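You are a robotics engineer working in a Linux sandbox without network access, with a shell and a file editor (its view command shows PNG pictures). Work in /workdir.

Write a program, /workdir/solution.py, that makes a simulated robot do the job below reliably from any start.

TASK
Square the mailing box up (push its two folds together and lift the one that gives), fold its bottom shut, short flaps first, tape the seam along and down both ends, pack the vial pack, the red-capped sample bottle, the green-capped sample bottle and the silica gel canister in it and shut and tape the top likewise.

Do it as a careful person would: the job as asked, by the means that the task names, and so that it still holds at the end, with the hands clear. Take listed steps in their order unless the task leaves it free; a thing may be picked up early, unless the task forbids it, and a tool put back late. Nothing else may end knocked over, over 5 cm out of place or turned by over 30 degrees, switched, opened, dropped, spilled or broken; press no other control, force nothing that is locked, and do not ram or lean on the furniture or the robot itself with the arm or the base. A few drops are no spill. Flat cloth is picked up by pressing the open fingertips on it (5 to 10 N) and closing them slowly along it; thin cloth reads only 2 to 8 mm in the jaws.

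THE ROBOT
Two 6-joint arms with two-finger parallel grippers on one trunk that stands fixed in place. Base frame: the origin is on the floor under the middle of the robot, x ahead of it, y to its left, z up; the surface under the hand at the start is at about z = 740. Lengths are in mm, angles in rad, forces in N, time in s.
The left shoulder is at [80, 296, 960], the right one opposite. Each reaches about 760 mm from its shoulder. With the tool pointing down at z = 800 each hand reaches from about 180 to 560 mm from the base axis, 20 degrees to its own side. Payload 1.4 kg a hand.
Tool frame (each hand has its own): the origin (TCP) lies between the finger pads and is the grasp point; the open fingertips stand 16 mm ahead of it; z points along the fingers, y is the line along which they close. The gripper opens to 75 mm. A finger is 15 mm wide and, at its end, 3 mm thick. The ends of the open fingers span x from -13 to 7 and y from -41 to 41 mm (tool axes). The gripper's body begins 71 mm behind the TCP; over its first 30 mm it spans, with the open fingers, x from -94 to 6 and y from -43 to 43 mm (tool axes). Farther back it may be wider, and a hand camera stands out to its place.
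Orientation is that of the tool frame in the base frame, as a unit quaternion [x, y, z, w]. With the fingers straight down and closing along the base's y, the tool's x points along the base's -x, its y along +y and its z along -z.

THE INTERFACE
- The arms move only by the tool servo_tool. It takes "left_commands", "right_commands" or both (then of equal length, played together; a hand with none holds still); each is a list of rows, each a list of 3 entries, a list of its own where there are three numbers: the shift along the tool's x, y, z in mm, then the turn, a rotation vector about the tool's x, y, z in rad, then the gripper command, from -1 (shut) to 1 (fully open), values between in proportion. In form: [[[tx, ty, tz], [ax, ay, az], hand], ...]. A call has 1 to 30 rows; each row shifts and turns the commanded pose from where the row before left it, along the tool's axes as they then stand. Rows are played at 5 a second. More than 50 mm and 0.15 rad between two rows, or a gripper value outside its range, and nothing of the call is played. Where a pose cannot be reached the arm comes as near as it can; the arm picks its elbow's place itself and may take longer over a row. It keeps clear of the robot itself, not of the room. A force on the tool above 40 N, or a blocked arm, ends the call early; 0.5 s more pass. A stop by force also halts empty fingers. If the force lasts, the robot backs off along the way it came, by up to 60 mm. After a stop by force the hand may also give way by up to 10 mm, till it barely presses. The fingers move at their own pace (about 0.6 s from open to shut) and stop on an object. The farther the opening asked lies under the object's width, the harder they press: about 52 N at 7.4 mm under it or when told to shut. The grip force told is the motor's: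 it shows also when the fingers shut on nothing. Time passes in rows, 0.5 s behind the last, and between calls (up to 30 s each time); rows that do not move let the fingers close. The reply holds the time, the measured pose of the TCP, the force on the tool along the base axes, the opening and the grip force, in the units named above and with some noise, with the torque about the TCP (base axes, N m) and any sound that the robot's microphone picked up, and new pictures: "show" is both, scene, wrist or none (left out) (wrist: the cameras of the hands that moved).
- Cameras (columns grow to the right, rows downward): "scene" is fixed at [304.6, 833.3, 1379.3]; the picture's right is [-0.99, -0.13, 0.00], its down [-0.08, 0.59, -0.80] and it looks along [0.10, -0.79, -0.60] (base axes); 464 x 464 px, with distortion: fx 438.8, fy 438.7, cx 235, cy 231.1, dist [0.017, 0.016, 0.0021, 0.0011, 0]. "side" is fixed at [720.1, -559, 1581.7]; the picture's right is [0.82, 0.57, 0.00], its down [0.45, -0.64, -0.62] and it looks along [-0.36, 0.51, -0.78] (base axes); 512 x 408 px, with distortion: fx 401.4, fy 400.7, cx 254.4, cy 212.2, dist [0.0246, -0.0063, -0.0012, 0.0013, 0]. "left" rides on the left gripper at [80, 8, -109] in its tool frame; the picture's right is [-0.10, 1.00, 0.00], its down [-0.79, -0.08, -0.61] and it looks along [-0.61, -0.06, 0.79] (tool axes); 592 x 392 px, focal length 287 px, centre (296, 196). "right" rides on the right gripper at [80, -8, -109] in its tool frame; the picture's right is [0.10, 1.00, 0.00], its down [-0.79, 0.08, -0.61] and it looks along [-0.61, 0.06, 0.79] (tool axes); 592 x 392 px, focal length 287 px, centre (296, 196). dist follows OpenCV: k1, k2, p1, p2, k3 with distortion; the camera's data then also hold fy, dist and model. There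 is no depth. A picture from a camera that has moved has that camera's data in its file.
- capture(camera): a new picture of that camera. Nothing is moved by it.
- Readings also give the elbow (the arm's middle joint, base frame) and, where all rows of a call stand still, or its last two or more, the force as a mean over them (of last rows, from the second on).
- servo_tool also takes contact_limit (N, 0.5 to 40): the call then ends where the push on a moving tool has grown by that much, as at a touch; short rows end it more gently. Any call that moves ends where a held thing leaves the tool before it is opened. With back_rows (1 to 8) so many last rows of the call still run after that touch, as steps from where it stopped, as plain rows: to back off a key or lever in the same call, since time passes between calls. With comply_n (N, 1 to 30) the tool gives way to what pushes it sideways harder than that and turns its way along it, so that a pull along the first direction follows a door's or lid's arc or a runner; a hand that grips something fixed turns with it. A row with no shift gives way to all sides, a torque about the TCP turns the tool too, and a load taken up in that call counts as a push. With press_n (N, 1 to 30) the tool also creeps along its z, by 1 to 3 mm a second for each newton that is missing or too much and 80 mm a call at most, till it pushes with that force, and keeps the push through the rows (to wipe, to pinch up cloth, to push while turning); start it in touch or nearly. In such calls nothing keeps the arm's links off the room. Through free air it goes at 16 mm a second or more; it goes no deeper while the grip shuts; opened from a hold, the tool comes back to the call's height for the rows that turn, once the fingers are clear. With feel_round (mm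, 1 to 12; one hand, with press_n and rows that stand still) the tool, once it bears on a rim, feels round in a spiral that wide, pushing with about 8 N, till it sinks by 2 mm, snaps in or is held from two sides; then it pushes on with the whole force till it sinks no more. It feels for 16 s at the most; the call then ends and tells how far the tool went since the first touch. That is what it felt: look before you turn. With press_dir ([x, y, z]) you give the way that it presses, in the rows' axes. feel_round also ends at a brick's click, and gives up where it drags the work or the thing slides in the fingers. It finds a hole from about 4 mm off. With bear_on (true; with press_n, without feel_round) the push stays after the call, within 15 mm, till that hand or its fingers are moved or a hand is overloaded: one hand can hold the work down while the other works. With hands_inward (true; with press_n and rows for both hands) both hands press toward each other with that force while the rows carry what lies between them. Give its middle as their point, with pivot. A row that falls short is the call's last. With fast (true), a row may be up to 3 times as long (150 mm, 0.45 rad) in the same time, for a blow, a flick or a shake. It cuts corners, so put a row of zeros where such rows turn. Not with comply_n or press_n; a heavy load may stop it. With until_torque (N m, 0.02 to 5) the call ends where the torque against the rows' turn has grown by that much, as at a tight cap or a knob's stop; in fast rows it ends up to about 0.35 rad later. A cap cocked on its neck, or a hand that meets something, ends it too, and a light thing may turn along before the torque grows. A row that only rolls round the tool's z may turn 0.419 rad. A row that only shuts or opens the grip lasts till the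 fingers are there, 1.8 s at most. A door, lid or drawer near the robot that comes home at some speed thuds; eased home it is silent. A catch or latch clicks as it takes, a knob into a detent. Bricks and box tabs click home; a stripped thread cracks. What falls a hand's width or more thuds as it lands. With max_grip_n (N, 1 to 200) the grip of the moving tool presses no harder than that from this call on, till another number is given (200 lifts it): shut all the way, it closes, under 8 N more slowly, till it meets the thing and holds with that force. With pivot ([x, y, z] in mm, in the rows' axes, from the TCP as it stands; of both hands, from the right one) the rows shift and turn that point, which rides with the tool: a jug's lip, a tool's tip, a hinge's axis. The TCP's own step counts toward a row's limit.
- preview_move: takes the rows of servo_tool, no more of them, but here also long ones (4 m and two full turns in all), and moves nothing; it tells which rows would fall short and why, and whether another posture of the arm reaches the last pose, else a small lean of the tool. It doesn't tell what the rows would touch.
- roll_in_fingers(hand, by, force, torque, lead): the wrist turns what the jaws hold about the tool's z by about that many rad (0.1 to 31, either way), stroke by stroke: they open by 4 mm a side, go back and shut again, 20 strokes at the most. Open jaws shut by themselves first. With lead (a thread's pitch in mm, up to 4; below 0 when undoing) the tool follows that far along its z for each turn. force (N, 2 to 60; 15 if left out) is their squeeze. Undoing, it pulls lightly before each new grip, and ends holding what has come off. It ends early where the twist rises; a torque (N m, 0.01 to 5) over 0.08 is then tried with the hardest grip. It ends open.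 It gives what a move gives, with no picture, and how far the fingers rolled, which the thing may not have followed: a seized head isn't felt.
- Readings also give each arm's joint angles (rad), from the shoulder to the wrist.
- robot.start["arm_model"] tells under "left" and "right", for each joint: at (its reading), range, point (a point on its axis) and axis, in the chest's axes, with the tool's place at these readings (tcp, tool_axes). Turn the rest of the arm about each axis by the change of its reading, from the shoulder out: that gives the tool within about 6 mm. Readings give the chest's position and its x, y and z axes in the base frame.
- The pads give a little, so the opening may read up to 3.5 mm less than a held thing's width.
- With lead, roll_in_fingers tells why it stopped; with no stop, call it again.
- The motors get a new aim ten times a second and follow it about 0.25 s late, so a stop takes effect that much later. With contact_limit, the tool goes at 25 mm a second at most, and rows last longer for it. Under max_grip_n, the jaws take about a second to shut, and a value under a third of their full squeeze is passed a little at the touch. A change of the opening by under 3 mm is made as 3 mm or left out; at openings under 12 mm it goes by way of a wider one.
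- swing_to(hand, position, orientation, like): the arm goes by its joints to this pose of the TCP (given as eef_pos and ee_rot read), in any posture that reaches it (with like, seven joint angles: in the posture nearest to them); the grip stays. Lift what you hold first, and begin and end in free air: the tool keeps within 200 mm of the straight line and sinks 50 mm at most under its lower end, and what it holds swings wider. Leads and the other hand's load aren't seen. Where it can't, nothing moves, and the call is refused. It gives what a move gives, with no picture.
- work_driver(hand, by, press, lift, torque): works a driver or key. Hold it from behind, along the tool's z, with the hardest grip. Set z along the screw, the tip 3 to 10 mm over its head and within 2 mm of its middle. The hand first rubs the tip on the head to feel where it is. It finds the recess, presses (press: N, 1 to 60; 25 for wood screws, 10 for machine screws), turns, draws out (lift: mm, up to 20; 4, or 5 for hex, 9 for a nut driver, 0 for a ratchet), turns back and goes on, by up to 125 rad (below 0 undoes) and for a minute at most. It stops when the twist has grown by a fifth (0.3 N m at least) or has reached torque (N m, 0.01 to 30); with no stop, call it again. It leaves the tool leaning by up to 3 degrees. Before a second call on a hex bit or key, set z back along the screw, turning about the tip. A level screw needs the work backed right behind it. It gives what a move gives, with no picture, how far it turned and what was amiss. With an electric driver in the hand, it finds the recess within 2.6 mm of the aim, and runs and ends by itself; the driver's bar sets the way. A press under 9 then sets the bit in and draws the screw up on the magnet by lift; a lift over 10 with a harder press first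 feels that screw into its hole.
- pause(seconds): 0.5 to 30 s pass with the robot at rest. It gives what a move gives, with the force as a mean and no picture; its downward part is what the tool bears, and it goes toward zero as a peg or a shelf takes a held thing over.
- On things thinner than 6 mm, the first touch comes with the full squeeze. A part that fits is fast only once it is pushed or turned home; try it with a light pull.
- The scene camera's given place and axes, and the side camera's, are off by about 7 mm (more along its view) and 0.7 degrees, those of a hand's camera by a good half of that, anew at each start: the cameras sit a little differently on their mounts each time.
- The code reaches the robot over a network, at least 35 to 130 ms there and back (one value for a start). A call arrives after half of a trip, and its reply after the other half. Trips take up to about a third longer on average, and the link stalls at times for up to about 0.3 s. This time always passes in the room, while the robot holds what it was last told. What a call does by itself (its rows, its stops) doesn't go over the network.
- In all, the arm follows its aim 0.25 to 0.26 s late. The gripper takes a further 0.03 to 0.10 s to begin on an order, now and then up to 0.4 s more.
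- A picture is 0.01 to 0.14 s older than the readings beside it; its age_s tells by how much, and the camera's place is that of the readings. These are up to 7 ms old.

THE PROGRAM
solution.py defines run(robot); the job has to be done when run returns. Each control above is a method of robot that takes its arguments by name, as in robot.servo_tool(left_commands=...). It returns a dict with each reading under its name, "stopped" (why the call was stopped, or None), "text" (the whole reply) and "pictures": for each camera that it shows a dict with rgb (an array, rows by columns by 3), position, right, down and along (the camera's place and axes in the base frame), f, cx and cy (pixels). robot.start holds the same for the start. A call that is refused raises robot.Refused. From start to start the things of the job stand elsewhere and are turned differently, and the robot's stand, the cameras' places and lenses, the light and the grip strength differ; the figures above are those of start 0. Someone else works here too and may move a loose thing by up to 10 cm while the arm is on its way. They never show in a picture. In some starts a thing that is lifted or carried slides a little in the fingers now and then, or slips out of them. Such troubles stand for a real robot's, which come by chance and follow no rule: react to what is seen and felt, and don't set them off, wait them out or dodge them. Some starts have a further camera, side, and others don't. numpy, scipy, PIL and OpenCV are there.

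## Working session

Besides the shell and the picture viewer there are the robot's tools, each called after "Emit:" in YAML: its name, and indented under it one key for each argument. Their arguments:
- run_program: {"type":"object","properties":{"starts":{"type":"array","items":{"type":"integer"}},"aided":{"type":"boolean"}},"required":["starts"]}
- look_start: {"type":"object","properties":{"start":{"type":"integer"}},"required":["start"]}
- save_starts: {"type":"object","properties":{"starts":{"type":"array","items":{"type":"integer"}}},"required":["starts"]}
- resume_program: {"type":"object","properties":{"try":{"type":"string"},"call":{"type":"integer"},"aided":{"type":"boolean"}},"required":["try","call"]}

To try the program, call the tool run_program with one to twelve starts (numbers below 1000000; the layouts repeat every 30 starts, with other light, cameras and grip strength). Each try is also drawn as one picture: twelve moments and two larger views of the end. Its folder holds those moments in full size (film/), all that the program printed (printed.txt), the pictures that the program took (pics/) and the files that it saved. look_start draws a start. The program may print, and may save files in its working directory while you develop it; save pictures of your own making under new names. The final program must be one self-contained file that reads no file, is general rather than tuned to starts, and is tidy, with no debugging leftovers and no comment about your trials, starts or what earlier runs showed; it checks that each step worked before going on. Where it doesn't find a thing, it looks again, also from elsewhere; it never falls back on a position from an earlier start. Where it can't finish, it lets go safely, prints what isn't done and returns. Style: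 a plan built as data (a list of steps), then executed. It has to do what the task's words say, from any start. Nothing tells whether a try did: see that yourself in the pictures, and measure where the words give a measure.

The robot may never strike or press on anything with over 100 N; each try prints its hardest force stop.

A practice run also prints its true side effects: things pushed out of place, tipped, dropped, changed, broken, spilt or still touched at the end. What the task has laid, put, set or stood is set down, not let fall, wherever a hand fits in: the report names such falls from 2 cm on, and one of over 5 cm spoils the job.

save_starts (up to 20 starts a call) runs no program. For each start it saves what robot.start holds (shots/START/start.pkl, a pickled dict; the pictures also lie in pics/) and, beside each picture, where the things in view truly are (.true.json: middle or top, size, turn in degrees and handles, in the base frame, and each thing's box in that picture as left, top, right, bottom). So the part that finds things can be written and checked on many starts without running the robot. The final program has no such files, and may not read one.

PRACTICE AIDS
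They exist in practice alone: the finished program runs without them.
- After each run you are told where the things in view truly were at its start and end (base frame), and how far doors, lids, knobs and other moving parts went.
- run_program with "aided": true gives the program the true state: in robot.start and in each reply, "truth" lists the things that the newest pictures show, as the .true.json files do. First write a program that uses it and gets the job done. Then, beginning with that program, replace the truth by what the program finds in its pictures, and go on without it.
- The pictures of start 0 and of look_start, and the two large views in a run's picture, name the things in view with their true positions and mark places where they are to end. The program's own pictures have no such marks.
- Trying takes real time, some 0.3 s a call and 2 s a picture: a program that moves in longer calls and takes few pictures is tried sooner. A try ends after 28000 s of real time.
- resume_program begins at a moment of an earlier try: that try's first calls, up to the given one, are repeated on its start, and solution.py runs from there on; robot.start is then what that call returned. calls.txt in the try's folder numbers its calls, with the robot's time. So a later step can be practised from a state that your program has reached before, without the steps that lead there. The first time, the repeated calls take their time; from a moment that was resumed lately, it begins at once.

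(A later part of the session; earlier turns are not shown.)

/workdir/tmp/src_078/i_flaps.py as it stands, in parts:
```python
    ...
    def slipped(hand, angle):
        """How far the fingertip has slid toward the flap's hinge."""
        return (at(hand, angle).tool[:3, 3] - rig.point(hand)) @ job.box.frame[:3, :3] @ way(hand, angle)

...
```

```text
truly, parts that move: mailing box back bottom flap turns from 90 (shut) to 0 (open) degrees: 0 at the start, -15.8 to 0 on the way, -2.9 at the end; mailing box right bottom flap turns from 90 (shut) to 0 (open) degrees: -0 at the start, -0 to -0 on the way, 0 at the end; mailing box front bottom flap turns from 90 (shut) to 0 (open) degrees: 0 at the start, 0 to 0.1 on the way, 0.1 at the end; mailing box left bottom flap turns from 90 (shut) to 0 (open) degrees: 0 at the start, 0 to 0 on the way, 0 at the end; mailing box back wall turns from 90 (shut) to 0 (open) degrees: 178 at the start, 45 to 178 on the way, 93.7 at the end; mailing box left wall turns from 90 (shut) to 0 (open) degrees: 2 at the start, 2 to 135 on the way, 86.3 at the end; mailing box right wall turns from 90 (shut) to 0 (open) degrees: 2 at the start, 2 to 135 on the way, 86.3 at the end; mailing box left top flap turns from 90 (shut) to 0 (open) degrees: 0 at the start, 0 to 0 on the way, 0 at the end
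The box is packed, shut and taped.
real 567 s 35 pics

start 51: the program ran to its end; ended at 220 s after 128 calls; force stops 0; side effects: none; picture: runs/079_start51/film.png
truly, at the start (base frame, mm): mailing box middle [441.0, 33.0, 742.0], turned -68.0 degrees; vial pack middle [408.0, 296.0, 759.0], turned 31.0 degrees; mailing box inside top [399.0, 17.0, 828.0], turned -68.0 degrees; red-capped sample bottle middle [475.0, -305.0, 775.0], turned 94.0 degrees; green-capped sample bottle middle [596.0, 288.0, 775.0], turned -62.0 degrees; silica gel canister middle [596.0, 222.0, 761.0], turned -92.0 degrees; mailing box front bottom flap middle [354.0, -2.0, 742.0], turned to 0.0 degrees (shut 90.0, open 0.0); mailing box left bottom flap middle [344.0, 32.0, 749.0], turned to 0.0 degrees (shut 90.0, open 0.0); mailing box back bottom flap middle [417.0, -159.0, 752.0], turned to 0.0 degrees (shut 90.0, open 0.0); mailing box left wall middle [428.0, 66.0, 749.0], turned to 2.0 degrees (shut 90.0, open 0.0); mailing box back wall middle [504.0, -125.0, 752.0], turned to 178.0 degrees (shut 90.0, open 0.0); mailing box right wall middle [517.0, -158.0, 745.0], turned to 2.0 degrees (shut 90.0, open 0.0); mailing box left top flap middle [511.0, 99.0, 749.0], turned to 0.0 degrees (shut 90.0, open 0.0); mailing box front top flap middle [528.0, 68.0, 742.0], turned to 0.0 degrees (shut 90.0, open 0.0); mailing box back top flap middle [591.0, -90.0, 752.0], turned to 0.0 degrees (shut 90.0, open 0.0)
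truly, at the end (base frame, mm): mailing box middle [441.0, 33.0, 742.0], turned -68.0 degrees; vial pack middle [388.0, 373.0, 759.0], turned 13.0 degrees; mailing box inside top [399.0, 17.0, 828.0], turned -68.0 degrees; red-capped sample bottle middle [155.0, -671.0, 775.0], turned 38.0 degrees; green-capped sample bottle middle [596.0, 288.0, 775.0], turned -62.0 degrees; silica gel canister middle [596.0, 222.0, 761.0], turned -92.0 degrees; mailing box back bottom flap middle [417.0, -159.0, 752.0], turned to 0.0 degrees (shut 90.0, open 0.0); mailing box left bottom flap middle [344.0, 32.0, 749.0], turned to 0.0 degrees (shut 90.0, open 0.0); mailing box left wall middle [428.0, 66.0, 749.0], turned to 2.0 degrees (shut 90.0, open 0.0); mailing box back wall middle [504.0, -125.0, 752.0], turned to 178.0 degrees (shut 90.0, open 0.0); mailing box right wall middle [517.0, -158.0, 745.0], turned to 2.0 degrees (shut 90.0, open 0.0); blue tape gun middle [497.0, -418.0, 769.0], turned -1.0 degrees; mailing box front bottom flap middle [354.0, -2.0, 742.0], turned to 0.0 degrees (shut 90.0, open 0.0); mailing box left top flap middle [511.0, 99.0, 749.0], turned to 0.0 degrees (shut 90.0, open 0.0)
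truly, parts that move: mailing box front bottom flap turns from 90 (shut) to 0 (open) degrees: 0 at the start, 0 to 0 on the way, 0 at the end; mailing box left bottom flap turns from 90 (shut) to 0 (open) degrees: 0 at the start, 0 to 0 on the way, 0 at the end; mailing box back bottom flap turns from 90 (shut) to 0 (open) degrees: 0 at the start, 0 to 0 on the way, 0 at the end; mailing box left wall turns from 90 (shut) to 0 (open) degrees: 2 at the start, 2 to 2 on the way, 2 at the end; mailing box back wall turns from 90 (shut) to 0 (open) degrees: 178 at the start, 178 to 178 on the way, 178 at the end; mailing box right wall turns from 90 (shut) to 0 (open) degrees: 2 at the start, 2 to 2 on the way, 2 at the end; mailing box left top flap turns from 90 (shut) to 0 (open) degrees: 0 at the start, 0 to 0 on the way, 0 at the end; mailing box front top flap turns from 90 (shut) to 0 (open) degrees: 0 at the start, 0 to 0 on the way, 0 at the end
make room: green-capped sample bottle: there is no room to take the green-capped sample bottle
make room: green-capped sample bottle: there is no room to take the green-capped sample bottle
make room: green-capped sample bottle: there is no place for the green-capped sample bottle
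make room: green-capped sample bottle: there is no place for the green-capped sample bottle
make room: green-capped sample bottle: there is no place for the green-capped sample bottle
make room: green-capped sample bottle: there is no place for the green-capped sample bottle
make room: green-capped sample bottle: there is no place for the green-capped sample bottle
Not done: make room: green-capped sample bottle; make room: silica gel canister; slide the flat box into reach; lay the tape gun ready; square the box up; stand it bottom up
real 428 s 33 pics

start 53: the program ran to its end; ended at 333 s after 177 calls; force stops 0; side effects: none; picture: runs/079_start53/film.png
truly, at the start (base frame, mm): vial pack middle [369.0, 324.0, 759.0], turned -168.0 degrees; mailing box inside top [539.0, 57.0, 828.0], turned -167.0 degrees; red-capped sample bottle middle [424.0, -290.0, 775.0], turned 141.0 degrees; green-capped sample bottle middle [309.0, 234.0, 775.0], turned -157.0 degrees; silica gel canister middle [505.0, 249.0, 761.0], turned -23.0 degrees; mailing box right top flap middle [369.0, -120.0, 745.0], turned to -0.0 degrees (shut 90.0, open 0.0); mailing box back top flap middle [404.0, -116.0, 752.0], turned to 0.0 degrees (shut 90.0, open 0.0); mailing box right wall middle [349.0, -32.0, 745.0], turned to 2.0 degrees (shut 90.0, open 0.0); mailing box back wall middle [383.0, -25.0, 752.0], turned to 178.0 degrees (shut 90.0, open 0.0); mailing box back bottom flap middle [363.0, 67.0, 752.0], turned to 0.0 degrees (shut 90.0, open 0.0); mailing box right bottom flap middle [329.0, 55.0, 745.0], turned to -0.0 degrees (shut 90.0, open 0.0); mailing box front bottom flap middle [528.0, 105.0, 742.0], turned to 0.0 degrees (shut 90.0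, open 0.0); mailing box front top flap middle [570.0, -78.0, 742.0], turned to 0.0 degrees (shut 90.0, open 0.0); mailing box left bottom flap middle [563.0, 109.0, 749.0], turned to 0.0 degrees (shut 90.0, open 0.0); mailing box left top flap middle [603.0, -66.0, 749.0], turned to 0.0 degrees (shut 90.0, open 0.0); mailing box left wall middle [583.0, 21.0, 749.0], turned to 2.0 degrees (shut 90.0, open 0.0)
truly, at the end (base frame, mm): mailing box middle [325.0, -30.0, 876.0], turned -72.0 degrees; vial pack middle [380.0, 408.0, 759.0], turned -160.0 degrees; mailing box inside top [407.0, -2.0, 921.0], turned -72.0 degrees; red-capped sample bottle middle [359.0, -556.0, 775.0], turned 99.0 degrees; green-capped sample bottle middle [321.0, 519.0, 775.0], turned -102.0 degrees; silica gel canister middle [473.0, 317.0, 761.0], turned -15.0 degrees; mailing box left bottom flap middle [371.0, 107.0, 966.0], turned to 0.2 degrees (shut 90.0, open 0.0); mailing box right bottom flap middle [448.0, -125.0, 966.0], turned to -0.0 degrees (shut 90.0, open 0.0); mailing box front bottom flap middle [325.0, -30.0, 970.0], turned to 0.1 degrees (shut 90.0, open 0.0); mailing box left wall middle [371.0, 107.0, 876.0], turned to 85.2 degrees (shut 90.0, open 0.0); mailing box right wall middle [448.0, -125.0, 876.0], turned to 85.2 degrees (shut 90.0, open 0.0); mailing box back bottom flap middle [496.0, 12.0, 970.0], turned to -2.6 degrees (shut 90.0, open 0.0); mailing box left top flap middle [371.0, 107.0, 787.0], turned to 0.0 degrees (shut 90.0, open 0.0); mailing box back wall middle [494.0, 12.0, 876.0], turned to 94.8 degrees (shut 90.0, open 0.0); mailing box right top flap middle [448.0, -125.0, 787.0], turned to -0.0 degrees (shut 90.0, open 0.0); mailing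 box front top flap middle [326.0, -30.0, 783.0], turned to 0.8 degrees (shut 90.0, open 0.0)
truly, parts that move: mailing box right top flap turns from 90 (shut) to 0 (open) degrees: -0 at the start, -0 to -0 on the way, -0 at the end; mailing box back top flap turns from 90 (shut) to 0 (open) degrees: 0 at the start, 0 to 0.4 on the way, 0.4 at the end; mailing box right wall turns from 90 (shut) to 0 (open) degrees: 2 at the start, 2 to 135 on the way, 85.2 at the end; mailing box back wall turns from 90 (shut) to 0 (open) degrees: 178 at the start, 45 to 178 on the way, 94.8 at the end; mailing box back bottom flap turns from 90 (shut) to 0 (open) degrees: 0 at the start, -15.7 to 0.5 on the way, -2.6 at the end; mailing box right bottom flap turns from 90 (shut) to 0 (open) degrees: -0 at the start, -0 to -0 on the way, -0 at the end; mailing box front bottom flap turns from 90 (shut) to 0 (open) degrees: 0 at the start, 0 to 0.1 on the way, 0.1 at the end; mailing box front top flap turns from 90 (shut) to 0 (open) degrees: 0 at the start, 0 to 0.8 on the way, 0.8 at the end
The box is packed, shut and taped.
real 646 s 41 pics

start 54: the program ran to its end; ended at 239 s after 129 calls; force stops 0; side effects: none; picture: runs/079_start54/film.png
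truly, at the start (base frame, mm): mailing box middle [444.0, 116.0, 742.0], turned -90.0 degrees; vial pack middle [426.0, 388.0, 759.0], turned 87.0 degrees; mailing box inside top [400.0, 116.0, 828.0], turned -90.0 degrees; red-capped sample bottle middle [418.0, -282.0, 775.0], turned -168.0 degrees; green-capped sample bottle middle [521.0, 278.0, 775.0], turned 31.0 degrees; silica gel canister middle [550.0, 389.0, 761.0], turned 48.0 degrees; mailing box back bottom flap middle [351.0, -54.0, 752.0], turned to 0.0 degrees (shut 90.0, open 0.0); mailing box front bottom flap middle [351.0, 116.0, 742.0], turned to 0.0 degrees (shut 90.0, open 0.0); mailing box left bottom flap middle [355.0, 151.0, 749.0], turned to 0.0 degrees (shut 90.0, open 0.0); mailing box back wall middle [445.0, -54.0, 752.0], turned to 178.0 degrees (shut 90.0, open 0.0); mailing box left wall middle [444.0, 151.0, 749.0], turned to 2.0 degrees (shut 90.0, open 0.0); mailing box back top flap middle [538.0, -54.0, 752.0], turned to 0.0 degrees (shut 90.0, open 0.0); mailing box front top flap middle [538.0, 116.0, 742.0], turned to 0.0 degrees (shut 90.0, open 0.0); mailing box left top flap middle [534.0, 151.0, 749.0], turned to 0.0 degrees (shut 90.0, open 0.0)
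truly, at the end (base frame, mm): mailing box middle [323.0, -29.0, 876.0], turned -71.0 degrees; vial pack middle [426.0, 388.0, 759.0], turned 87.0 degrees; mailing box inside top [405.0, -1.0, 921.0], turned -71.0 degrees; red-capped sample bottle middle [363.0, -458.0, 775.0], turned 162.0 degrees; green-capped sample bottle middle [373.0, 520.0, 775.0], turned 61.0 degrees; silica gel canister middle [550.0, 389.0, 761.0], turned 48.0 degrees; mailing box left bottom flap middle [368.0, 109.0, 966.0], turned to 0.0 degrees (shut 90.0, open 0.0); mailing box right bottom flap middle [446.0, -122.0, 966.0], turned to 0.0 degrees (shut 90.0, open 0.0); mailing box front bottom flap middle [323.0, -29.0, 970.0], turned to 0.2 degrees (shut 90.0, open 0.0); mailing box left wall middle [368.0, 109.0, 876.0], turned to 85.8 degrees (shut 90.0, open 0.0); mailing box right wall middle [446.0, -122.0, 876.0], turned to 85.8 degrees (shut 90.0, open 0.0); mailing box back bottom flap middle [493.0, 16.0, 970.0], turned to -2.8 degrees (shut 90.0, open 0.0); mailing box left top flap middle [368.0, 108.0, 787.0], turned to 1.2 degrees (shut 90.0, open 0.0); mailing box right top flap middle [446.0, -122.0, 787.0], turned to -0.1 degrees (shut 90.0, open 0.0); mailing box back wall middle [491.0, 15.0, 876.0], turned to 94.2 degrees (shut 90.0, open 0.0); mailing box front top flap middle [324.0, -29.0, 783.0], turned to 1.3 degrees (shut 90.0, open 0.0)
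truly, parts that move: mailing box back bottom flap turns from 90 (shut) to 0 (open) degrees: 0 at the start, -15.9 to 0 on the way, -2.8 at the end; mailing box front bottom flap turns from 90 (shut) to 0 (open) degrees: 0 at the start, 0 to 0.2 on the way, 0.2 at the end; mailing box left bottom flap turns from 90 (shut) to 0 (open) degrees: 0 at the start, 0 to 0 on the way, 0 at the end; mailing box back wall turns from 90 (shut) to 0 (open) degrees: 178 at the start, 45 to 178 on the way, 94.2 at the end; mailing box left wall turns from 90 (shut) to 0 (open) degrees: 2 at the start, 2 to 135 on the way, 85.8 at the end; mailing box back top flap turns from 90 (shut) to 0 (open) degrees: 0 at the start, 0 to 0.4 on the way, 0.4 at the end; mailing box front top flap turns from 90 (shut) to 0 (open) degrees: 0 at the start, 0 to 1.9 on the way, 1.3 at the end; mailing box left top flap turns from 90 (shut) to 0 (open) degrees: 0 at the start, 0 to 1.6 on the way, 1.2 at the end
The box is packed, shut and taped.
real 473 s 33 pics

start 56: the program ran to its end; ended at 319 s after 167 calls; force stops 0; side effects: none; picture: runs/079_start56/film.png
truly, at the start (base frame, mm): mailing box middle [502.0, -148.0, 742.0], turned -82.0 degrees; vial pack middle [540.0, 140.0, 759.0], turned -32.0 degrees; mailing box inside top [458.0, -154.0, 828.0], turned -82.0 degrees; red-capped sample bottle middle [297.0, -369.0, 775.0], turned -127.0 degrees; green-capped sample bottle middle [582.0, 48.0, 775.0], turned 75.0 degrees; silica gel canister middle [456.0, 276.0, 761.0], turned -167.0 degrees; mailing box left bottom flap middle [408.0, -126.0, 749.0], turned to 0.0 degrees (shut 90.0, open 0.0); mailing box front bottom flap middle [409.0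, -161.0, 742.0], turned to 0.0 degrees (shut 90.0, open 0.0); mailing box back bottom flap middle [434.0, -329.0, 752.0], turned to 0.0 degrees (shut 90.0, open 0.0); mailing box left wall middle [497.0, -113.0, 749.0], turned to 2.0 degrees (shut 90.0, open 0.0); mailing box right bottom flap middle [443.0, -364.0, 745.0], turned to -0.0 degrees (shut 90.0, open 0.0); mailing box back wall middle [527.0, -316.0, 752.0], turned to 178.0 degrees (shut 90.0, open 0.0); mailing box left top flap middle [586.0, -100.0, 749.0], turned to 0.0 degrees (shut 90.0, open 0.0); mailing box right wall middle [532.0, -351.0, 745.0], turned to 2.0 degrees (shut 90.0, open 0.0); mailing box front top flap middle [595.0, -134.0, 742.0], turned to 0.0 degrees (shut 90.0, open 0.0); mailing box back top flap middle [620.0, -302.0, 752.0], turned to 0.0 degrees (shut 90.0, open 0.0)
truly, at the end (base frame, mm): mailing box middle [329.0, -30.0, 876.0], turned -71.0 degrees; vial pack middle [392.0, 378.0, 759.0], turned 14.0 degrees; mailing box inside top [411.0, -1.0, 921.0], turned -71.0 degrees; red-capped sample bottle middle [360.0, -469.0, 775.0], turned -140.0 degrees; green-capped sample bottle middle [524.0, 361.0, 775.0], turned 110.0 degrees; silica gel canister middle [315.0, 272.0, 761.0], turned -97.0 degrees; mailing box left bottom flap middle [372.0, 110.0, 966.0], turned to 0.0 degrees (shut 90.0, open 0.0); mailing box right bottom flap middle [453.0, -120.0, 966.0], turned to -0.0 degrees (shut 90.0, open 0.0); mailing box front bottom flap middle [329.0, -30.0, 970.0], turned to 0.1 degrees (shut 90.0, open 0.0); mailing box left wall middle [372.0, 110.0, 876.0], turned to 87.2 degrees (shut 90.0, open 0.0); mailing box right wall middle [453.0, -120.0, 876.0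], turned to 87.2 degrees (shut 90.0, open 0.0); mailing box back bottom flap middle [498.0, 20.0, 970.0], turned to -2.8 degrees (shut 90.0, open 0.0); mailing box left top flap middle [373.0, 109.0, 787.0], turned to 1.2 degrees (shut 90.0, open 0.0); mailing box back wall middle [496.0, 20.0, 876.0], turned to 92.8 degrees (shut 90.0, open 0.0); mailing box right top flap middle [453.0, -120.0, 787.0], turned to -0.0 degrees (shut 90.0, open 0.0); mailing box front top flap middle [330.0, -30.0, 783.0], turned to 1.3 degrees (shut 90.0, open 0.0)
truly, parts that move: mailing box left bottom flap turns from 90 (shut) to 0 (open) degrees: 0 at the start, 0 to 0 on the way, 0 at the end; mailing box front bottom flap turns from 90 (shut) to 0 (open) degrees: 0 at the start, 0 to 0.1 on the way, 0.1 at the end; mailing box back bottom flap turns from 90 (shut) to 0 (open) degrees: 0 at the start, -16.1 to 0 on the way, -2.8 at the end; mailing box left wall turns from 90 (shut) to 0 (open) degrees: 2 at the start, 2 to 135 on the way, 87.2 at the end; mailing box right bottom flap turns from 90 (shut) to 0 (open) degrees: -0 at the start, -0 to -0 on the way, -0 at the end; mailing box back wall turns from 90 (shut) to 0 (open) degrees: 178 at the start, 45 to 178 on the way, 92.8 at the end; mailing box left top flap turns from 90 (shut) to 0 (open) degrees: 0 at the start, 0 to 3.9 on the way, 1.2 at the end; mailing box right wall turns from 90 (shut) to 0 (open) degrees: 2 at the start, 2 to 135 on the way, 87.2 at the end
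The box is packed, shut and taped.
real 631 s 37 pics

start 57: the program ran to its end; ended at 151 s after 98 calls; force stops 0; side effects: none; picture: runs/079_start57/film.png
truly, at the start (base frame, mm): mailing box middle [460.0, 55.0, 742.0], turned -90.0 degrees; vial pack middle [597.0, 324.0, 759.0], turned 115.0 degrees; mailing box inside top [415.0, 55.0, 828.0], turned -90.0 degrees; red-capped sample bottle middle [396.0, -291.0, 775.0], turned 84.0 degrees; green-capped sample bottle middle [488.0, 313.0, 775.0], turned 73.0 degrees; silica gel canister middle [407.0, 296.0, 761.0], turned -25.0 degrees; mailing box back bottom flap middle [366.0, -115.0, 752.0], turned to 0.0 degrees (shut 90.0, open 0.0); mailing box front bottom flap middle [366.0, 55.0, 742.0], turned to 0.0 degrees (shut 90.0, open 0.0); mailing box right bottom flap middle [370.0, -150.0, 745.0], turned to -0.0 degrees (shut 90.0, open 0.0); mailing box left bottom flap middle [370.0, 90.0, 749.0], turned to 0.0 degrees (shut 90.0, open 0.0); mailing box back wall middle [460.0, -115.0, 752.0], turned to 178.0 degrees (shut 90.0, open 0.0); mailing box right wall middle [460.0, -150.0, 745.0], turned to 2.0 degrees (shut 90.0, open 0.0); mailing box left wall middle [460.0, 90.0, 749.0], turned to 2.0 degrees (shut 90.0, open 0.0); mailing box back top flap middle [554.0, -115.0, 752.0], turned to 0.0 degrees (shut 90.0, open 0.0); mailing box right top flap middle [550.0, -150.0, 745.0], turned to -0.0 degrees (shut 90.0, open 0.0); mailing box front top flap middle [554.0, 55.0, 742.0], turned to 0.0 degrees (shut 90.0, open 0.0)
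truly, at the end (base frame, mm): mailing box middle [460.0, 55.0, 742.0], turned -90.0 degrees; vial pack middle [604.0, 392.0, 759.0], turned 113.0 degrees; mailing box inside top [415.0, 55.0, 828.0], turned -90.0 degrees; red-capped sample bottle middle [396.0, -291.0, 775.0], turned 84.0 degrees; green-capped sample bottle middle [488.0, 313.0, 775.0], turned 73.0 degrees; silica gel canister middle [407.0, 296.0, 761.0], turned -25.0 degrees; mailing box right bottom flap middle [370.0, -150.0, 745.0], turned to -0.0 degrees (shut 90.0, open 0.0); mailing box back bottom flap middle [366.0, -115.0, 752.0], turned to 0.0 degrees (shut 90.0, open 0.0); mailing box left bottom flap middle [370.0, 90.0, 749.0], turned to 0.0 degrees (shut 90.0, open 0.0); mailing box right wall middle [460.0, -150.0, 745.0], turned to 2.0 degrees (shut 90.0, open 0.0); mailing box back wall middle [460.0, -115.0, 752.0], turned to 178.0 degrees (shut 90.0, open 0.0); mailing box front bottom flap middle [366.0, 55.0, 742.0], turned to 0.0 degrees (shut 90.0, open 0.0); mailing box left wall middle [460.0, 90.0, 749.0], turned to 2.0 degrees (shut 90.0, open 0.0); blue tape gun middle [474.0, -406.0, 769.0], turned 2.0 degrees; mailing box right top flap middle [550.0, -150.0, 745.0], turned to -0.0 degrees (shut 90.0, open 0.0); mailing box back top flap middle [554.0, -115.0, 752.0], turned to 0.0 degrees (shut 90.0, open 0.0)
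truly, parts that move: mailing box back bottom flap turns from 90 (shut) to 0 (open) degrees: 0 at the start, 0 to 0 on the way, 0 at the end; mailing box front bottom flap turns from 90 (shut) to 0 (open) degrees: 0 at the start, 0 to 0 on the way, 0 at the end; mailing box right bottom flap turns from 90 (shut) to 0 (open) degrees: -0 at the start, -0 to -0 on the way, -0 at the end; mailing box left bottom flap turns from 90 (shut) to 0 (open) degrees: 0 at the start, 0 to 0 on the way, 0 at the end; mailing box back wall turns from 90 (shut) to 0 (open) degrees: 178 at the start, 178 to 178 on the way, 178 at the end; mailing box right wall turns from 90 (shut) to 0 (open) degrees: 2 at the start, 2 to 2 on the way, 2 at the end; mailing box left wall turns from 90 (shut) to 0 (open) degrees: 2 at the start, 2 to 2 on the way, 2 at the end; mailing box back top flap turns from 90 (shut) to 0 (open) degrees: 0 at the start, 0 to 0 on the way, 0 at the end
make room: vial pack: there is no room to take the vial pack
make room: vial pack: there is no place for the vial pack
make room: vial pack: there is no place for the vial pack
make room: vial pack: there is no place for the vial pack
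make room: vial pack: there is no place for the vial pack
make room: vial pack: there is no place for the vial pack
make room: vial pack: there is no place for the vial pack
Not done: make room: vial pack; make room: red-capped sample bottle; make room: green-capped sample bottle; make room: silica gel canister; slide the flat box into reach; lay the tape gun ready; square the box up; stand it bottom up
real 311 s 38 pics

start 58: the program ran to its end; ended at 201 s after 140 calls; force stops 0; side effects: none; picture: runs/079_start58/film.png
truly, at the start (base frame, mm): mailing box middle [249.0, -208.0, 742.0], turned -140.0 degrees; vial pack middle [472.0, 11.0, 759.0], turned -5.0 degrees; mailing box inside top [220.0, -174.0, 828.0], turned -140.0 degrees; red-capped sample bottle middle [61.0, -519.0, 775.0], turned -11.0 degrees; green-capped sample bottle middle [503.0, -173.0, 775.0], turned -50.0 degrees; silica gel canister middle [356.0, -2.0, 761.0], turned 9.0 degrees; mailing box left bottom flap middle [218.0, -117.0, 749.0], turned to 0.0 degrees (shut 90.0, open 0.0); mailing box back top flap middle [180.0, -390.0, 752.0], turned to 0.0 degrees (shut 90.0, open 0.0); mailing box front top flap middle [309.0, -280.0, 742.0], turned to 0.0 degrees (shut 90.0, open 0.0); mailing box left top flap middle [334.0, -254.0, 749.0], turned to 0.0 degrees (shut 90.0, open 0.0); mailing box back wall middle [119.0, -318.0, 752.0], turned to 178.0 degrees (shut 90.0, open 0.0); mailing box left wall middle [276.0, -186.0, 749.0], turned to 2.0 degrees (shut 90.0, open 0.0); mailing box front bottom flap middle [188.0, -137.0, 742.0], turned to 0.0 degrees (shut 90.0, open 0.0); packing leaflet middle [460.0, -456.0, 873.0], turned -128.0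 degrees; mailing box back bottom flap middle [59.0, -246.0, 752.0], turned to 0.0 degrees (shut 90.0, open 0.0)
truly, at the end (base frame, mm): mailing box middle [249.0, -208.0, 742.0], turned -140.0 degrees; vial pack middle [472.0, 11.0, 759.0], turned -5.0 degrees; mailing box inside top [220.0, -174.0, 828.0], turned -140.0 degrees; red-capped sample bottle middle [61.0, -519.0, 775.0], turned -11.0 degrees; green-capped sample bottle middle [503.0, -173.0, 775.0], turned -50.0 degrees; silica gel canister middle [356.0, -2.0, 761.0], turned 9.0 degrees; mailing box left top flap middle [334.0, -254.0, 749.0], turned to 0.0 degrees (shut 90.0, open 0.0); mailing box left wall middle [276.0, -186.0, 749.0], turned to 2.0 degrees (shut 90.0, open 0.0); mailing box front top flap middle [309.0, -280.0, 742.0], turned to 0.0 degrees (shut 90.0, open 0.0); mailing box left bottom flap middle [218.0, -117.0, 749.0], turned to 0.0 degrees (shut 90.0, open 0.0); mailing box front bottom flap middle [188.0, -137.0, 742.0], turned to 0.0 degrees (shut 90.0, open 0.0); packing leaflet middle [460.0, -456.0, 873.0], turned -128.0 degrees; mailing box back top flap middle [180.0, -390.0, 752.0], turned to 0.0 degrees (shut 90.0, open 0.0); mailing box back wall middle [119.0, -318.0, 752.0], turned to 178.0 degrees (shut 90.0, open 0.0); mailing box back bottom flap middle [59.0, -246.0, 752.0], turned to 0.0 degrees (shut 90.0, open 0.0)
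truly, parts that move: mailing box left bottom flap turns from 90 (shut) to 0 (open) degrees: 0 at the start, 0 to 0 on the way, 0 at the end; mailing box back top flap turns from 90 (shut) to 0 (open) degrees: 0 at the start, 0 to 0 on the way, 0 at the end; mailing box front top flap turns from 90 (shut) to 0 (open) degrees: 0 at the start, 0 to 0 on the way, 0 at the end; mailing box left top flap turns from 90 (shut) to 0 (open) degrees: 0 at the start, 0 to 0 on the way, 0 at the end; mailing box back wall turns from 90 (shut) to 0 (open) degrees: 178 at the start, 178 to 178 on the way, 178 at the end; mailing box left wall turns from 90 (shut) to 0 (open) degrees: 2 at the start, 2 to 2 on the way, 2 at the end; mailing box front bottom flap turns from 90 (shut) to 0 (open) degrees: 0 at the start, 0 to 0 on the way, 0 at the end; mailing box back bottom flap turns from 90 (shut) to 0 (open) degrees: 0 at the start, 0 to 0 on the way, 0 at the end
find the box and the things: the pictures of the flat box do not agree
find the box and the things: the pictures of the flat box do not agree
find the box and the things: the pictures of the flat box do not agree
find the box and the things: the pictures of the flat box do not agree
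Not done: find the box and the things; make room: vial pack; make room: red-capped sample bottle; make room: green-capped sample bottle; make room: silica gel canister; slide the flat box into reach; lay the tape gun ready; square the box up; stand it bottom u
real 401 s 64 pics

start 59: the program ran to its end; ended at 360 s after 204 calls; force stops 3, the hardest at 40 N; side effects: none; picture: runs/079_start59/film.png
truly, at the start (base frame, mm): mailing box middle [460.0, 5.0, 742.0], turned -90.0 degrees; vial pack middle [397.0, 306.0, 759.0], turned -33.0 degrees; mailing box inside top [415.0, 5.0, 828.0], turned -90.0 degrees; red-capped sample bottle middle [348.0, -343.0, 775.0], turned -111.0 degrees; green-capped sample bottle middle [304.0, 200.0, 775.0], turned -87.0 degrees; silica gel canister middle [517.0, 288.0, 761.0], turned -144.0 degrees; mailing box front bottom flap middle [366.0, 5.0, 742.0], turned to 0.0 degrees (shut 90.0, open 0.0); mailing box back bottom flap middle [366.0, -165.0, 752.0], turned to 0.0 degrees (shut 90.0, open 0.0); mailing box left bottom flap middle [370.0, 40.0, 749.0], turned to 0.0 degrees (shut 90.0, open 0.0); mailing box right bottom flap middle [370.0, -200.0, 745.0], turned to -0.0 degrees (shut 90.0, open 0.0); mailing box left wall middle [460.0, 40.0, 749.0], turned to 2.0 degrees (shut 90.0, open 0.0); mailing box back wall middle [460.0, -165.0, 752.0], turned to 178.0 degrees (shut 90.0, open 0.0); mailing box right wall middle [460.0, -200.0, 745.0], turned to 2.0 degrees (shut 90.0, open 0.0); mailing box left top flap middle [550.0, 40.0, 749.0], turned to 0.0 degrees (shut 90.0, open 0.0); mailing box front top flap middle [554.0, 5.0, 742.0], turned to 0.0 degrees (shut 90.0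, open 0.0); mailing box back top flap middle [554.0, -165.0, 752.0], turned to 0.0 degrees (shut 90.0, open 0.0)
truly, at the end (base frame, mm): mailing box middle [422.0, 17.0, 742.0], turned -90.0 degrees; vial pack middle [411.0, 392.0, 759.0], turned 14.0 degrees; mailing box inside top [377.0, 17.0, 828.0], turned -90.0 degrees; red-capped sample bottle middle [363.0, -351.0, 775.0], turned -111.0 degrees; green-capped sample bottle middle [310.0, 316.0, 775.0], turned -61.0 degrees; silica gel canister middle [518.0, 364.0, 761.0], turned -144.0 degrees; mailing box right bottom flap middle [331.0, -188.0, 745.0], turned to 0.0 degrees (shut 90.0, open 0.0); mailing box back bottom flap middle [327.0, -152.0, 751.0], turned to 0.2 degrees (shut 90.0, open 0.0); mailing box right wall middle [421.0, -188.0, 745.0], turned to 2.0 degrees (shut 90.0, open 0.0); mailing box back wall middle [421.0, -153.0, 752.0], turned to 178.0 degrees (shut 90.0, open 0.0); mailing box left bottom flap middle [332.0, 53.0, 749.0], turned to 0.1 degrees (shut 90.0, open 0.0); mailing box left wall middle [422.0, 52.0, 749.0], turned to 2.0 degrees (shut 90.0, open 0.0); mailing box right top flap middle [511.0, -188.0, 745.0], turned to -0.0 degrees (shut 90.0, open 0.0); mailing box front bottom flap middle [328.0, 17.0, 742.0], turned to 0.1 degrees (shut 90.0, open 0.0); mailing box back top flap middle [515.0, -153.0, 751.0], turned to 0.2 degrees (shut 90.0, open 0.0); blue tape gun middle [472.0, -459.0, 769.0], turned 69.0 degrees
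truly, parts that move: mailing box front bottom flap turns from 90 (shut) to 0 (open) degrees: 0 at the start, 0 to 0.1 on the way, 0.1 at the end; mailing box back bottom flap turns from 90 (shut) to 0 (open) degrees: 0 at the start, 0 to 0.2 on the way, 0.2 at the end; mailing box left bottom flap turns from 90 (shut) to 0 (open) degrees: 0 at the start, 0 to 0.1 on the way, 0.1 at the end; mailing box right bottom flap turns from 90 (shut) to 0 (open) degrees: -0 at the start, -0 to -0 on the way, 0 at the end; mailing box left wall turns from 90 (shut) to 0 (open) degrees: 2 at the start, 2 to 2 on the way, 2 at the end; mailing box back wall turns from 90 (shut) to 0 (open) degrees: 178 at the start, 178 to 178 on the way, 178 at the end; mailing box right wall turns from 90 (shut) to 0 (open) degrees: 2 at the start, 2 to 2 on the way, 2 at the end; mailing box left top flap turns from 90 (shut) to 0 (open) degrees: 0 at the start, 0 to 0 on the way, 0 at the end
  !stop 108 stopped in row 8 (right hand): the held thing left the tool; the commanded pose is now the measured one
lay the tape gun ready: a move was cut short (stopped in row 8 (right hand): the held thing left the tool; the commanded pose is now the measured one)
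  !stop 139 stopped in row 4 (left hand): the force on the tool passed its limit at 40 N (the readings are from after the stop); the commanded pose is now the mea
square the box up: a move was cut short (stopped in row 4 (left hand): the force on the tool passed its limit at 40 N (the readings are from after the stop); the commanded pose is now the measured one)
  !stop 154 stopped in row 5 (left hand): the force on the tool passed its limit at 40 N (the readings are from after the stop); the commanded pose is now the mea
square the box up: a move was cut short (stopped in row 5 (left hand): the force on the tool passed its limit at 40 N (the readings are from after the stop); the commanded pose is now the measured one)
  !stop 174 stopped in row 6 (right hand): the arm was blocked; the commanded pose is now the measured one
square the box up: a move was cut short (stopped in row 6 (right hand): the arm was blocked; the commanded pose is now the measured one)
  !stop 196 stopped in row 5 (left hand): the force on the tool passed its limit at 40 N (the readings are from after the stop); the commanded pose is now the mea
square the box up: a move was cut short (stopped in row 5 (left hand): the force on the tool passed its limit at 40 N (the readings are from after the stop); the commanded pose is now the measured one)
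Not done: square the box up; stand it bottom up
real 633 s 40 pics

start 36: the program ran to its end; ended at 248 s after 128 calls; force stops 0; side effects: none; picture: runs/079_start36/film.png
truly, at the start (base frame, mm): mailing box middle [460.0, 105.0, 742.0], turned -90.0 degrees; vial pack middle [339.0, 398.0, 759.0], turned 92.0 degrees; mailing box inside top [415.0, 105.0, 828.0], turned -90.0 degrees; red-capped sample bottle middle [452.0, -242.0, 775.0], turned -43.0 degrees; green-capped sample bottle middle [435.0, 372.0, 775.0], turned 134.0 degrees; silica gel canister middle [583.0, 292.0, 761.0], turned -120.0 degrees; mailing box back bottom flap middle [366.0, -65.0, 752.0], turned to 0.0 degrees (shut 90.0, open 0.0); mailing box right bottom flap middle [370.0, -100.0, 745.0], turned to -0.0 degrees (shut 90.0, open 0.0); mailing box back wall middle [460.0, -65.0, 752.0], turned to 178.0 degrees (shut 90.0, open 0.0); mailing box left bottom flap middle [370.0, 140.0, 749.0], turned to 0.0 degrees (shut 90.0, open 0.0); mailing box front bottom flap middle [366.0, 105.0, 742.0], turned to 0.0 degrees (shut 90.0, open 0.0); mailing box right wall middle [460.0, -100.0, 745.0], turned to 2.0 degrees (shut 90.0, open 0.0); mailing box left wall middle [460.0, 140.0, 749.0], turned to 2.0 degrees (shut 90.0, open 0.0); mailing box back top flap middle [554.0, -65.0, 752.0], turned to 0.0 degrees (shut 90.0, open 0.0); mailing box right top flap middle [550.0, -100.0, 745.0], turned to -0.0 degrees (shut 90.0, open 0.0); mailing box left top flap middle [550.0, 140.0, 749.0], turned to 0.0 degrees (shut 90.0, open 0.0)
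truly, at the end (base frame, mm): mailing box middle [336.0, -36.0, 876.0], turned -70.0 degrees; vial pack middle [339.0, 398.0, 759.0], turned 92.0 degrees; mailing box inside top [418.0, -7.0, 921.0], turned -70.0 degrees; red-capped sample bottle middle [341.0, -500.0, 775.0], turned -87.0 degrees; green-capped sample bottle middle [435.0, 372.0, 775.0], turned 134.0 degrees; silica gel canister middle [583.0, 292.0, 761.0], turned -120.0 degrees; mailing box left bottom flap middle [379.0, 102.0, 966.0], turned to 0.0 degrees (shut 90.0, open 0.0); mailing box right bottom flap middle [461.0, -127.0, 966.0], turned to 0.0 degrees (shut 90.0, open 0.0); mailing box front bottom flap middle [337.0, -36.0, 970.0], turned to 0.2 degrees (shut 90.0, open 0.0); mailing box left wall middle [379.0, 102.0, 876.0], turned to 86.0 degrees (shut 90.0, open 0.0); mailing box right wall middle [461.0, -127.0, 876.0], turned to 86.0 degrees (shut 90.0, open 0.0); mailing box back bottom flap middle [505.0, 12.0, 970.0], turned to -2.6 degrees (shut 90.0, open 0.0); mailing box left top flap middle [379.0, 102.0, 787.0], turned to 0.0 degrees (shut 90.0, open 0.0); mailing box right top flap middle [461.0, -127.0, 787.0], turned to -0.0 degrees (shut 90.0, open 0.0); mailing box front top flap middle [337.0, -36.0, 783.0], turned to 1.4 degrees (shut 90.0, open 0.0); mailing box back wall middle [504.0, 11.0, 876.0], turned to 94.0 degrees (shut 90.0, open 0.0)
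truly, parts that move: mailing box back bottom flap turns from 90 (shut) to 0 (open) degrees: 0 at the start, -15.6 to 0 on the way, -2.6 at the end; mailing box right bottom flap turns from 90 (shut) to 0 (open) degrees: -0 at the start, -0 to -0 on the way, 0 at the end; mailing box back wall turns from 90 (shut) to 0 (open) degrees: 178 at the start, 45 to 178 on the way, 94 at the end; mailing box left bottom flap turns from 90 (shut) to 0 (open) degrees: 0 at the start, 0 to 0 on the way, 0 at the end; mailing box front bottom flap turns from 90 (shut) to 0 (open) degrees: 0 at the start, 0 to 0.2 on the way, 0.2 at the end; mailing box right wall turns from 90 (shut) to 0 (open) degrees: 2 at the start, 2 to 135 on the way, 86 at the end; mailing box left wall turns from 90 (shut) to 0 (open) degrees: 2 at the start, 2 to 135 on the way, 86 at the end; mailing box back top flap turns from 90 (shut) to 0 (open) degrees: 0 at the start, 0 to 0 on the way, 0 at the end
square the box up: the fold did not give
The box is packed, shut and taped.
real 498 s 35 pics

start 38: the program ran to its end; ended at 258 s after 136 calls; force stops 0; side effects: none; picture: runs/079_start38/film.png
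truly, at the start (base frame, mm): mailing box middle [510.0, 55.0, 742.0], turned -90.0 degrees; vial pack middle [381.0, 356.0, 759.0], turned 120.0 degrees; mailing box inside top [465.0, 55.0, 828.0], turned -90.0 degrees; red-capped sample bottle middle [465.0, -274.0, 775.0], turned 35.0 degrees; green-capped sample bottle middle [647.0, 266.0, 775.0], turned -54.0 degrees; silica gel canister middle [466.0, 230.0, 761.0], turned -140.0 degrees; mailing box left bottom flap middle [420.0, 90.0, 749.0], turned to 0.0 degrees (shut 90.0, open 0.0); mailing box back bottom flap middle [416.0, -115.0, 752.0], turned to 0.0 degrees (shut 90.0, open 0.0); mailing box front bottom flap middle [416.0, 55.0, 742.0], turned to 0.0 degrees (shut 90.0, open 0.0); mailing box right bottom flap middle [420.0, -150.0, 745.0], turned to -0.0 degrees (shut 90.0, open 0.0); mailing box left wall middle [510.0, 90.0, 749.0], turned to 2.0 degrees (shut 90.0, open 0.0); mailing box back wall middle [510.0, -115.0, 752.0], turned to 178.0 degrees (shut 90.0, open 0.0); mailing box right wall middle [510.0, -150.0, 745.0], turned to 2.0 degrees (shut 90.0, open 0.0); mailing box left top flap middle [600.0, 90.0, 749.0], turned to 0.0 degrees (shut 90.0, open 0.0); mailing box front top flap middle [604.0, 55.0, 742.0], turned to 0.0 degrees (shut 90.0, open 0.0); mailing box back top flap middle [604.0, -115.0, 752.0], turned to 0.0 degrees (shut 90.0, open 0.0)
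truly, at the end (base frame, mm): mailing box middle [331.0, -28.0, 876.0], turned -71.0 degrees; vial pack middle [381.0, 356.0, 759.0], turned 120.0 degrees; green-capped sample bottle middle [373.0, 495.0, 775.0], turned -18.0 degrees; silica gel canister middle [515.0, 321.0, 761.0], turned -128.0 degrees; mailing box left bottom flap middle [376.0, 109.0, 966.0], turned to 0.2 degrees (shut 90.0, open 0.0); mailing box right bottom flap middle [455.0, -122.0, 966.0], turned to 0.0 degrees (shut 90.0, open 0.0); mailing box front bottom flap middle [331.0, -28.0, 970.0], turned to 0.1 degrees (shut 90.0, open 0.0); mailing box left wall middle [376.0, 109.0, 876.0], turned to 85.2 degrees (shut 90.0, open 0.0); mailing box right wall middle [455.0, -122.0, 876.0], turned to 85.2 degrees (shut 90.0, open 0.0); mailing box back bottom flap middle [502.0, 16.0, 970.0], turned to -2.8 degrees (shut 90.0, open 0.0); mailing box left top flap middle [376.0, 109.0, 787.0], turned to 0.5 degrees (shut 90.0, open 0.0); mailing box right top flap middle [455.0, -122.0, 787.0], turned to -0.0 degrees (shut 90.0, open 0.0); mailing box back wall middle [500.0, 15.0, 876.0], turned to 94.8 degrees (shut 90.0, open 0.0); mailing box front top flap middle [332.0, -28.0, 783.0], turned to 1.0 degrees (shut 90.0, open 0.0); blue tape gun middle [473.0, -457.0, 769.0], turned 71.0 degrees; mailing box back top flap middle [500.0, 15.0, 783.0], turned to 0.0 degrees (shut 90.0, open 0.0)
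truly, parts that move: mailing box left bottom flap turns from 90 (shut) to 0 (open) degrees: 0 at the start, 0 to 0.2 on the way, 0.2 at the end; mailing box back bottom flap turns from 90 (shut) to 0 (open) degrees: 0 at the start, -16.2 to 0 on the way, -2.8 at the end; mailing box front bottom flap turns from 90 (shut) to 0 (open) degrees: 0 at the start, 0 to 0.1 on the way, 0.1 at the end; mailing box right bottom flap turns from 90 (shut) to 0 (open) degrees: -0 at the start, -0 to -0 on the way, 0 at the end; mailing box left wall turns from 90 (shut) to 0 (open) degrees: 2 at the start, 2 to 135 on the way, 85.2 at the end; mailing box back wall turns from 90 (shut) to 0 (open) degrees: 178 at the start, 45 to 178 on the way, 94.8 at the end; mailing box right wall turns from 90 (shut) to 0 (open) degrees: 2 at the start, 2 to 135 on the way, 85.2 at the end; mailing box left top flap turns from 90 (shut) to 0 (open) degrees: 0 at the start, 0 to 0.5 on the way, 0.5 at the end
The box is packed, shut and taped.
real 514 s 31 pics
```

```bash
cd /workdir
./lg 79:59 135 140 lr | cut -c1-130;  ./lg 79:59 150 155 lr | cut -c1-130; ./lg 79:59 169 175 lr | cut -c1-130; grep -h "\] stop" runs/079_*/dev.txt | cut -c1-70; ./lg 79:59 104 110 r "gun" | cut -c1-60,90-160
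```

```text
136 serv L[427 174 872] F[-6 -2 -0] w30 R[ 430 -263 877] F[-2 -1 0] w75 [425, 19, 742.0] -90.0 t0 bw=178 
137 serv L[428 174 783] F[-0 -0 1] w8 R[ 432 -261 792] F[-1 -0 2] w75 [425, 19, 742.0] -90.0 t0 bw=178 
138 serv L[429 172 741] F[-1 0 1] w0 R[ 432 -262 748] F[0 0 2] w75 [425, 19, 742.0] -90.0 t0 bw=178 
139 serv L[431 159 742] F[-1 0 1] w0 R[ 432 -262 749] F[0 0 0] w75 [425, 19, 742.0] -90.0 t0 bw=178 stopped in row 4 (left hand): 
140 paus L[431 159 742] F[-0 -1 0] w0 R[ 432 -262 748] F[ 0 -0 -0] w75 [425, 19, 742.0] -90.0 t0 bw=178 
151 serv L[428 173 871] F[5 2 1] w27 R[ 430 -262 880] F[-1 -1 0] w75 [425, 19, 742.0] -90.0 t0 bw=178 
152 serv L[431 173 783] F[-1 1 1] w0 R[ 433 -262 792] F[ 5 -1 -0] w75 [425, 19, 742.0] -90.0 t0 bw=178 
153 serv L[429 171 741] F[-1 1 2] w0 R[ 433 -262 748] F[4 0 1] w75 [425, 19, 742.0] -90.0 t0 bw=178 
154 serv L[434 157 742] F[-0 -1 -1] w0 R[ 432 -262 748] F[-0 -2 1] w75 [425, 19, 742.0] -90.0 t0 bw=178 stopped in row 5 (left han
155 paus L[434 157 742] F[ 0 -1 -1] w0 R[ 432 -262 748] F[-0 0 1] w75 [425, 19, 742.0] -90.0 t0 bw=178 
169 serv L[429 172 781] F[ 5 0 -1] w0 R[ 431 -263 790] F[ 1 -0 2] w75 [425, 19, 742.0] -90.0 t0 bw=178 
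170 serv L[431 170 741] F[ 0 -0 2] w0 R[ 432 -263 748] F[ 1 -0 3] w75 [425, 19, 742.0] -90.0 t0 bw=178 
171 serv L[430 136 740] F[-1 0 1] w0 R[ 432 -262 748] F[-1 -1 2] w75 [425, 18, 742.0] -90.0 t0 bw=178 
172 serv L[430 134 740] F[-1 7 6] w0 R[ 431 -229 750] F[ 4 -12 -1] w75 [425, 18, 742.0] -90.0 t0 bw=178 
173 serv L[429 132 741] F[ 2 16 9] w0 R[ 431 -226 750] F[ 2 -18  2] w75 [425, 18, 742.0] -90.0 t0 bw=178 
174 serv L[429 136 740] F[0 1 0] w0 R[ 428 -233 747] F[-1 -1 3] w75 [424, 18, 742.0] -90.0 t0 bw=178 stopped in row 6 (right hand)
175 paus L[430 135 742] F[-1 1 1] w0 R[ 429 -233 748] F[ 0 -1 1] w75 [424, 17, 742.0] -90.0 t0 bw=178 
[80 t144] stop [  6.4 205.   -0.6] [   0.5 -158.6   11.8] box [431.  1
[103 t187] stop [  4.1 203.7  -0.7] [   1.  -159.9   12. ] box [430.  
[112 t199] stop [  4.3 199.3   0.3] [  -1.9 -165.4    9.1] box [429.  
[129 t236] stop [  3.  201.1  -0.3] [   0.7 -163.1   10.1] box [429.  
[136 t229] stop [  1.6 199.6  -0.7] [   2.5 -166.8    8.7] box [426.  
[132 t227] stop [  1.6 202.7   0. ] [   2.  -162.2    9.9] box [430.  
[152 t273] stop [ 13.9 198.4  -0.3] [ -10.  -165.8    8.6] box [426.  
[104 t181] stop [  5.3 200.7  -1.1] [  -1.6 -166.1    9.9] box [431.  
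[143 t259] stop [  3.6 201.7   1.6] [   1.9 -167.5   10. ] box [427.  
[172 t296] stop [  0.3 201.3  -0. ] [   1.1 -162.1    9.9] box [429.  
104 serv R[ 412 -474 794] F[-1 1 1] w51 [425, 19, 742.0] -909.0], 2, 0)] 
105 serv R[ 411 -475 789] F[0 0 1] w51 [425, 19, 742.0] -90..0], 2, 0)] 
106 serv R[ 410 -475 754] F[-1 0 0] w51 [425, 19, 742.0] -909.0], 2, 0)] 
107 serv R[ 410 -475 753] F[ 1 -0 -0] w22 [425, 19, 742.0] -769.0], 2, 0)] 
108 serv R[ 422 -478 826] F[-2 0 -2] w0 [425, 19, 742.0] -909.0], 2, 0)] stopped in row 8 (right hand): the held thing left the too
109 paus R[ 422 -478 826] F[-0 1 0] w0 [425, 19, 742.0] -90..0], 2, 0)] 
110 serv R[ 422 -478 826] F[-0 0 0] w20 [425, 19, 742.0] -909.0], 2, 0)] 
```

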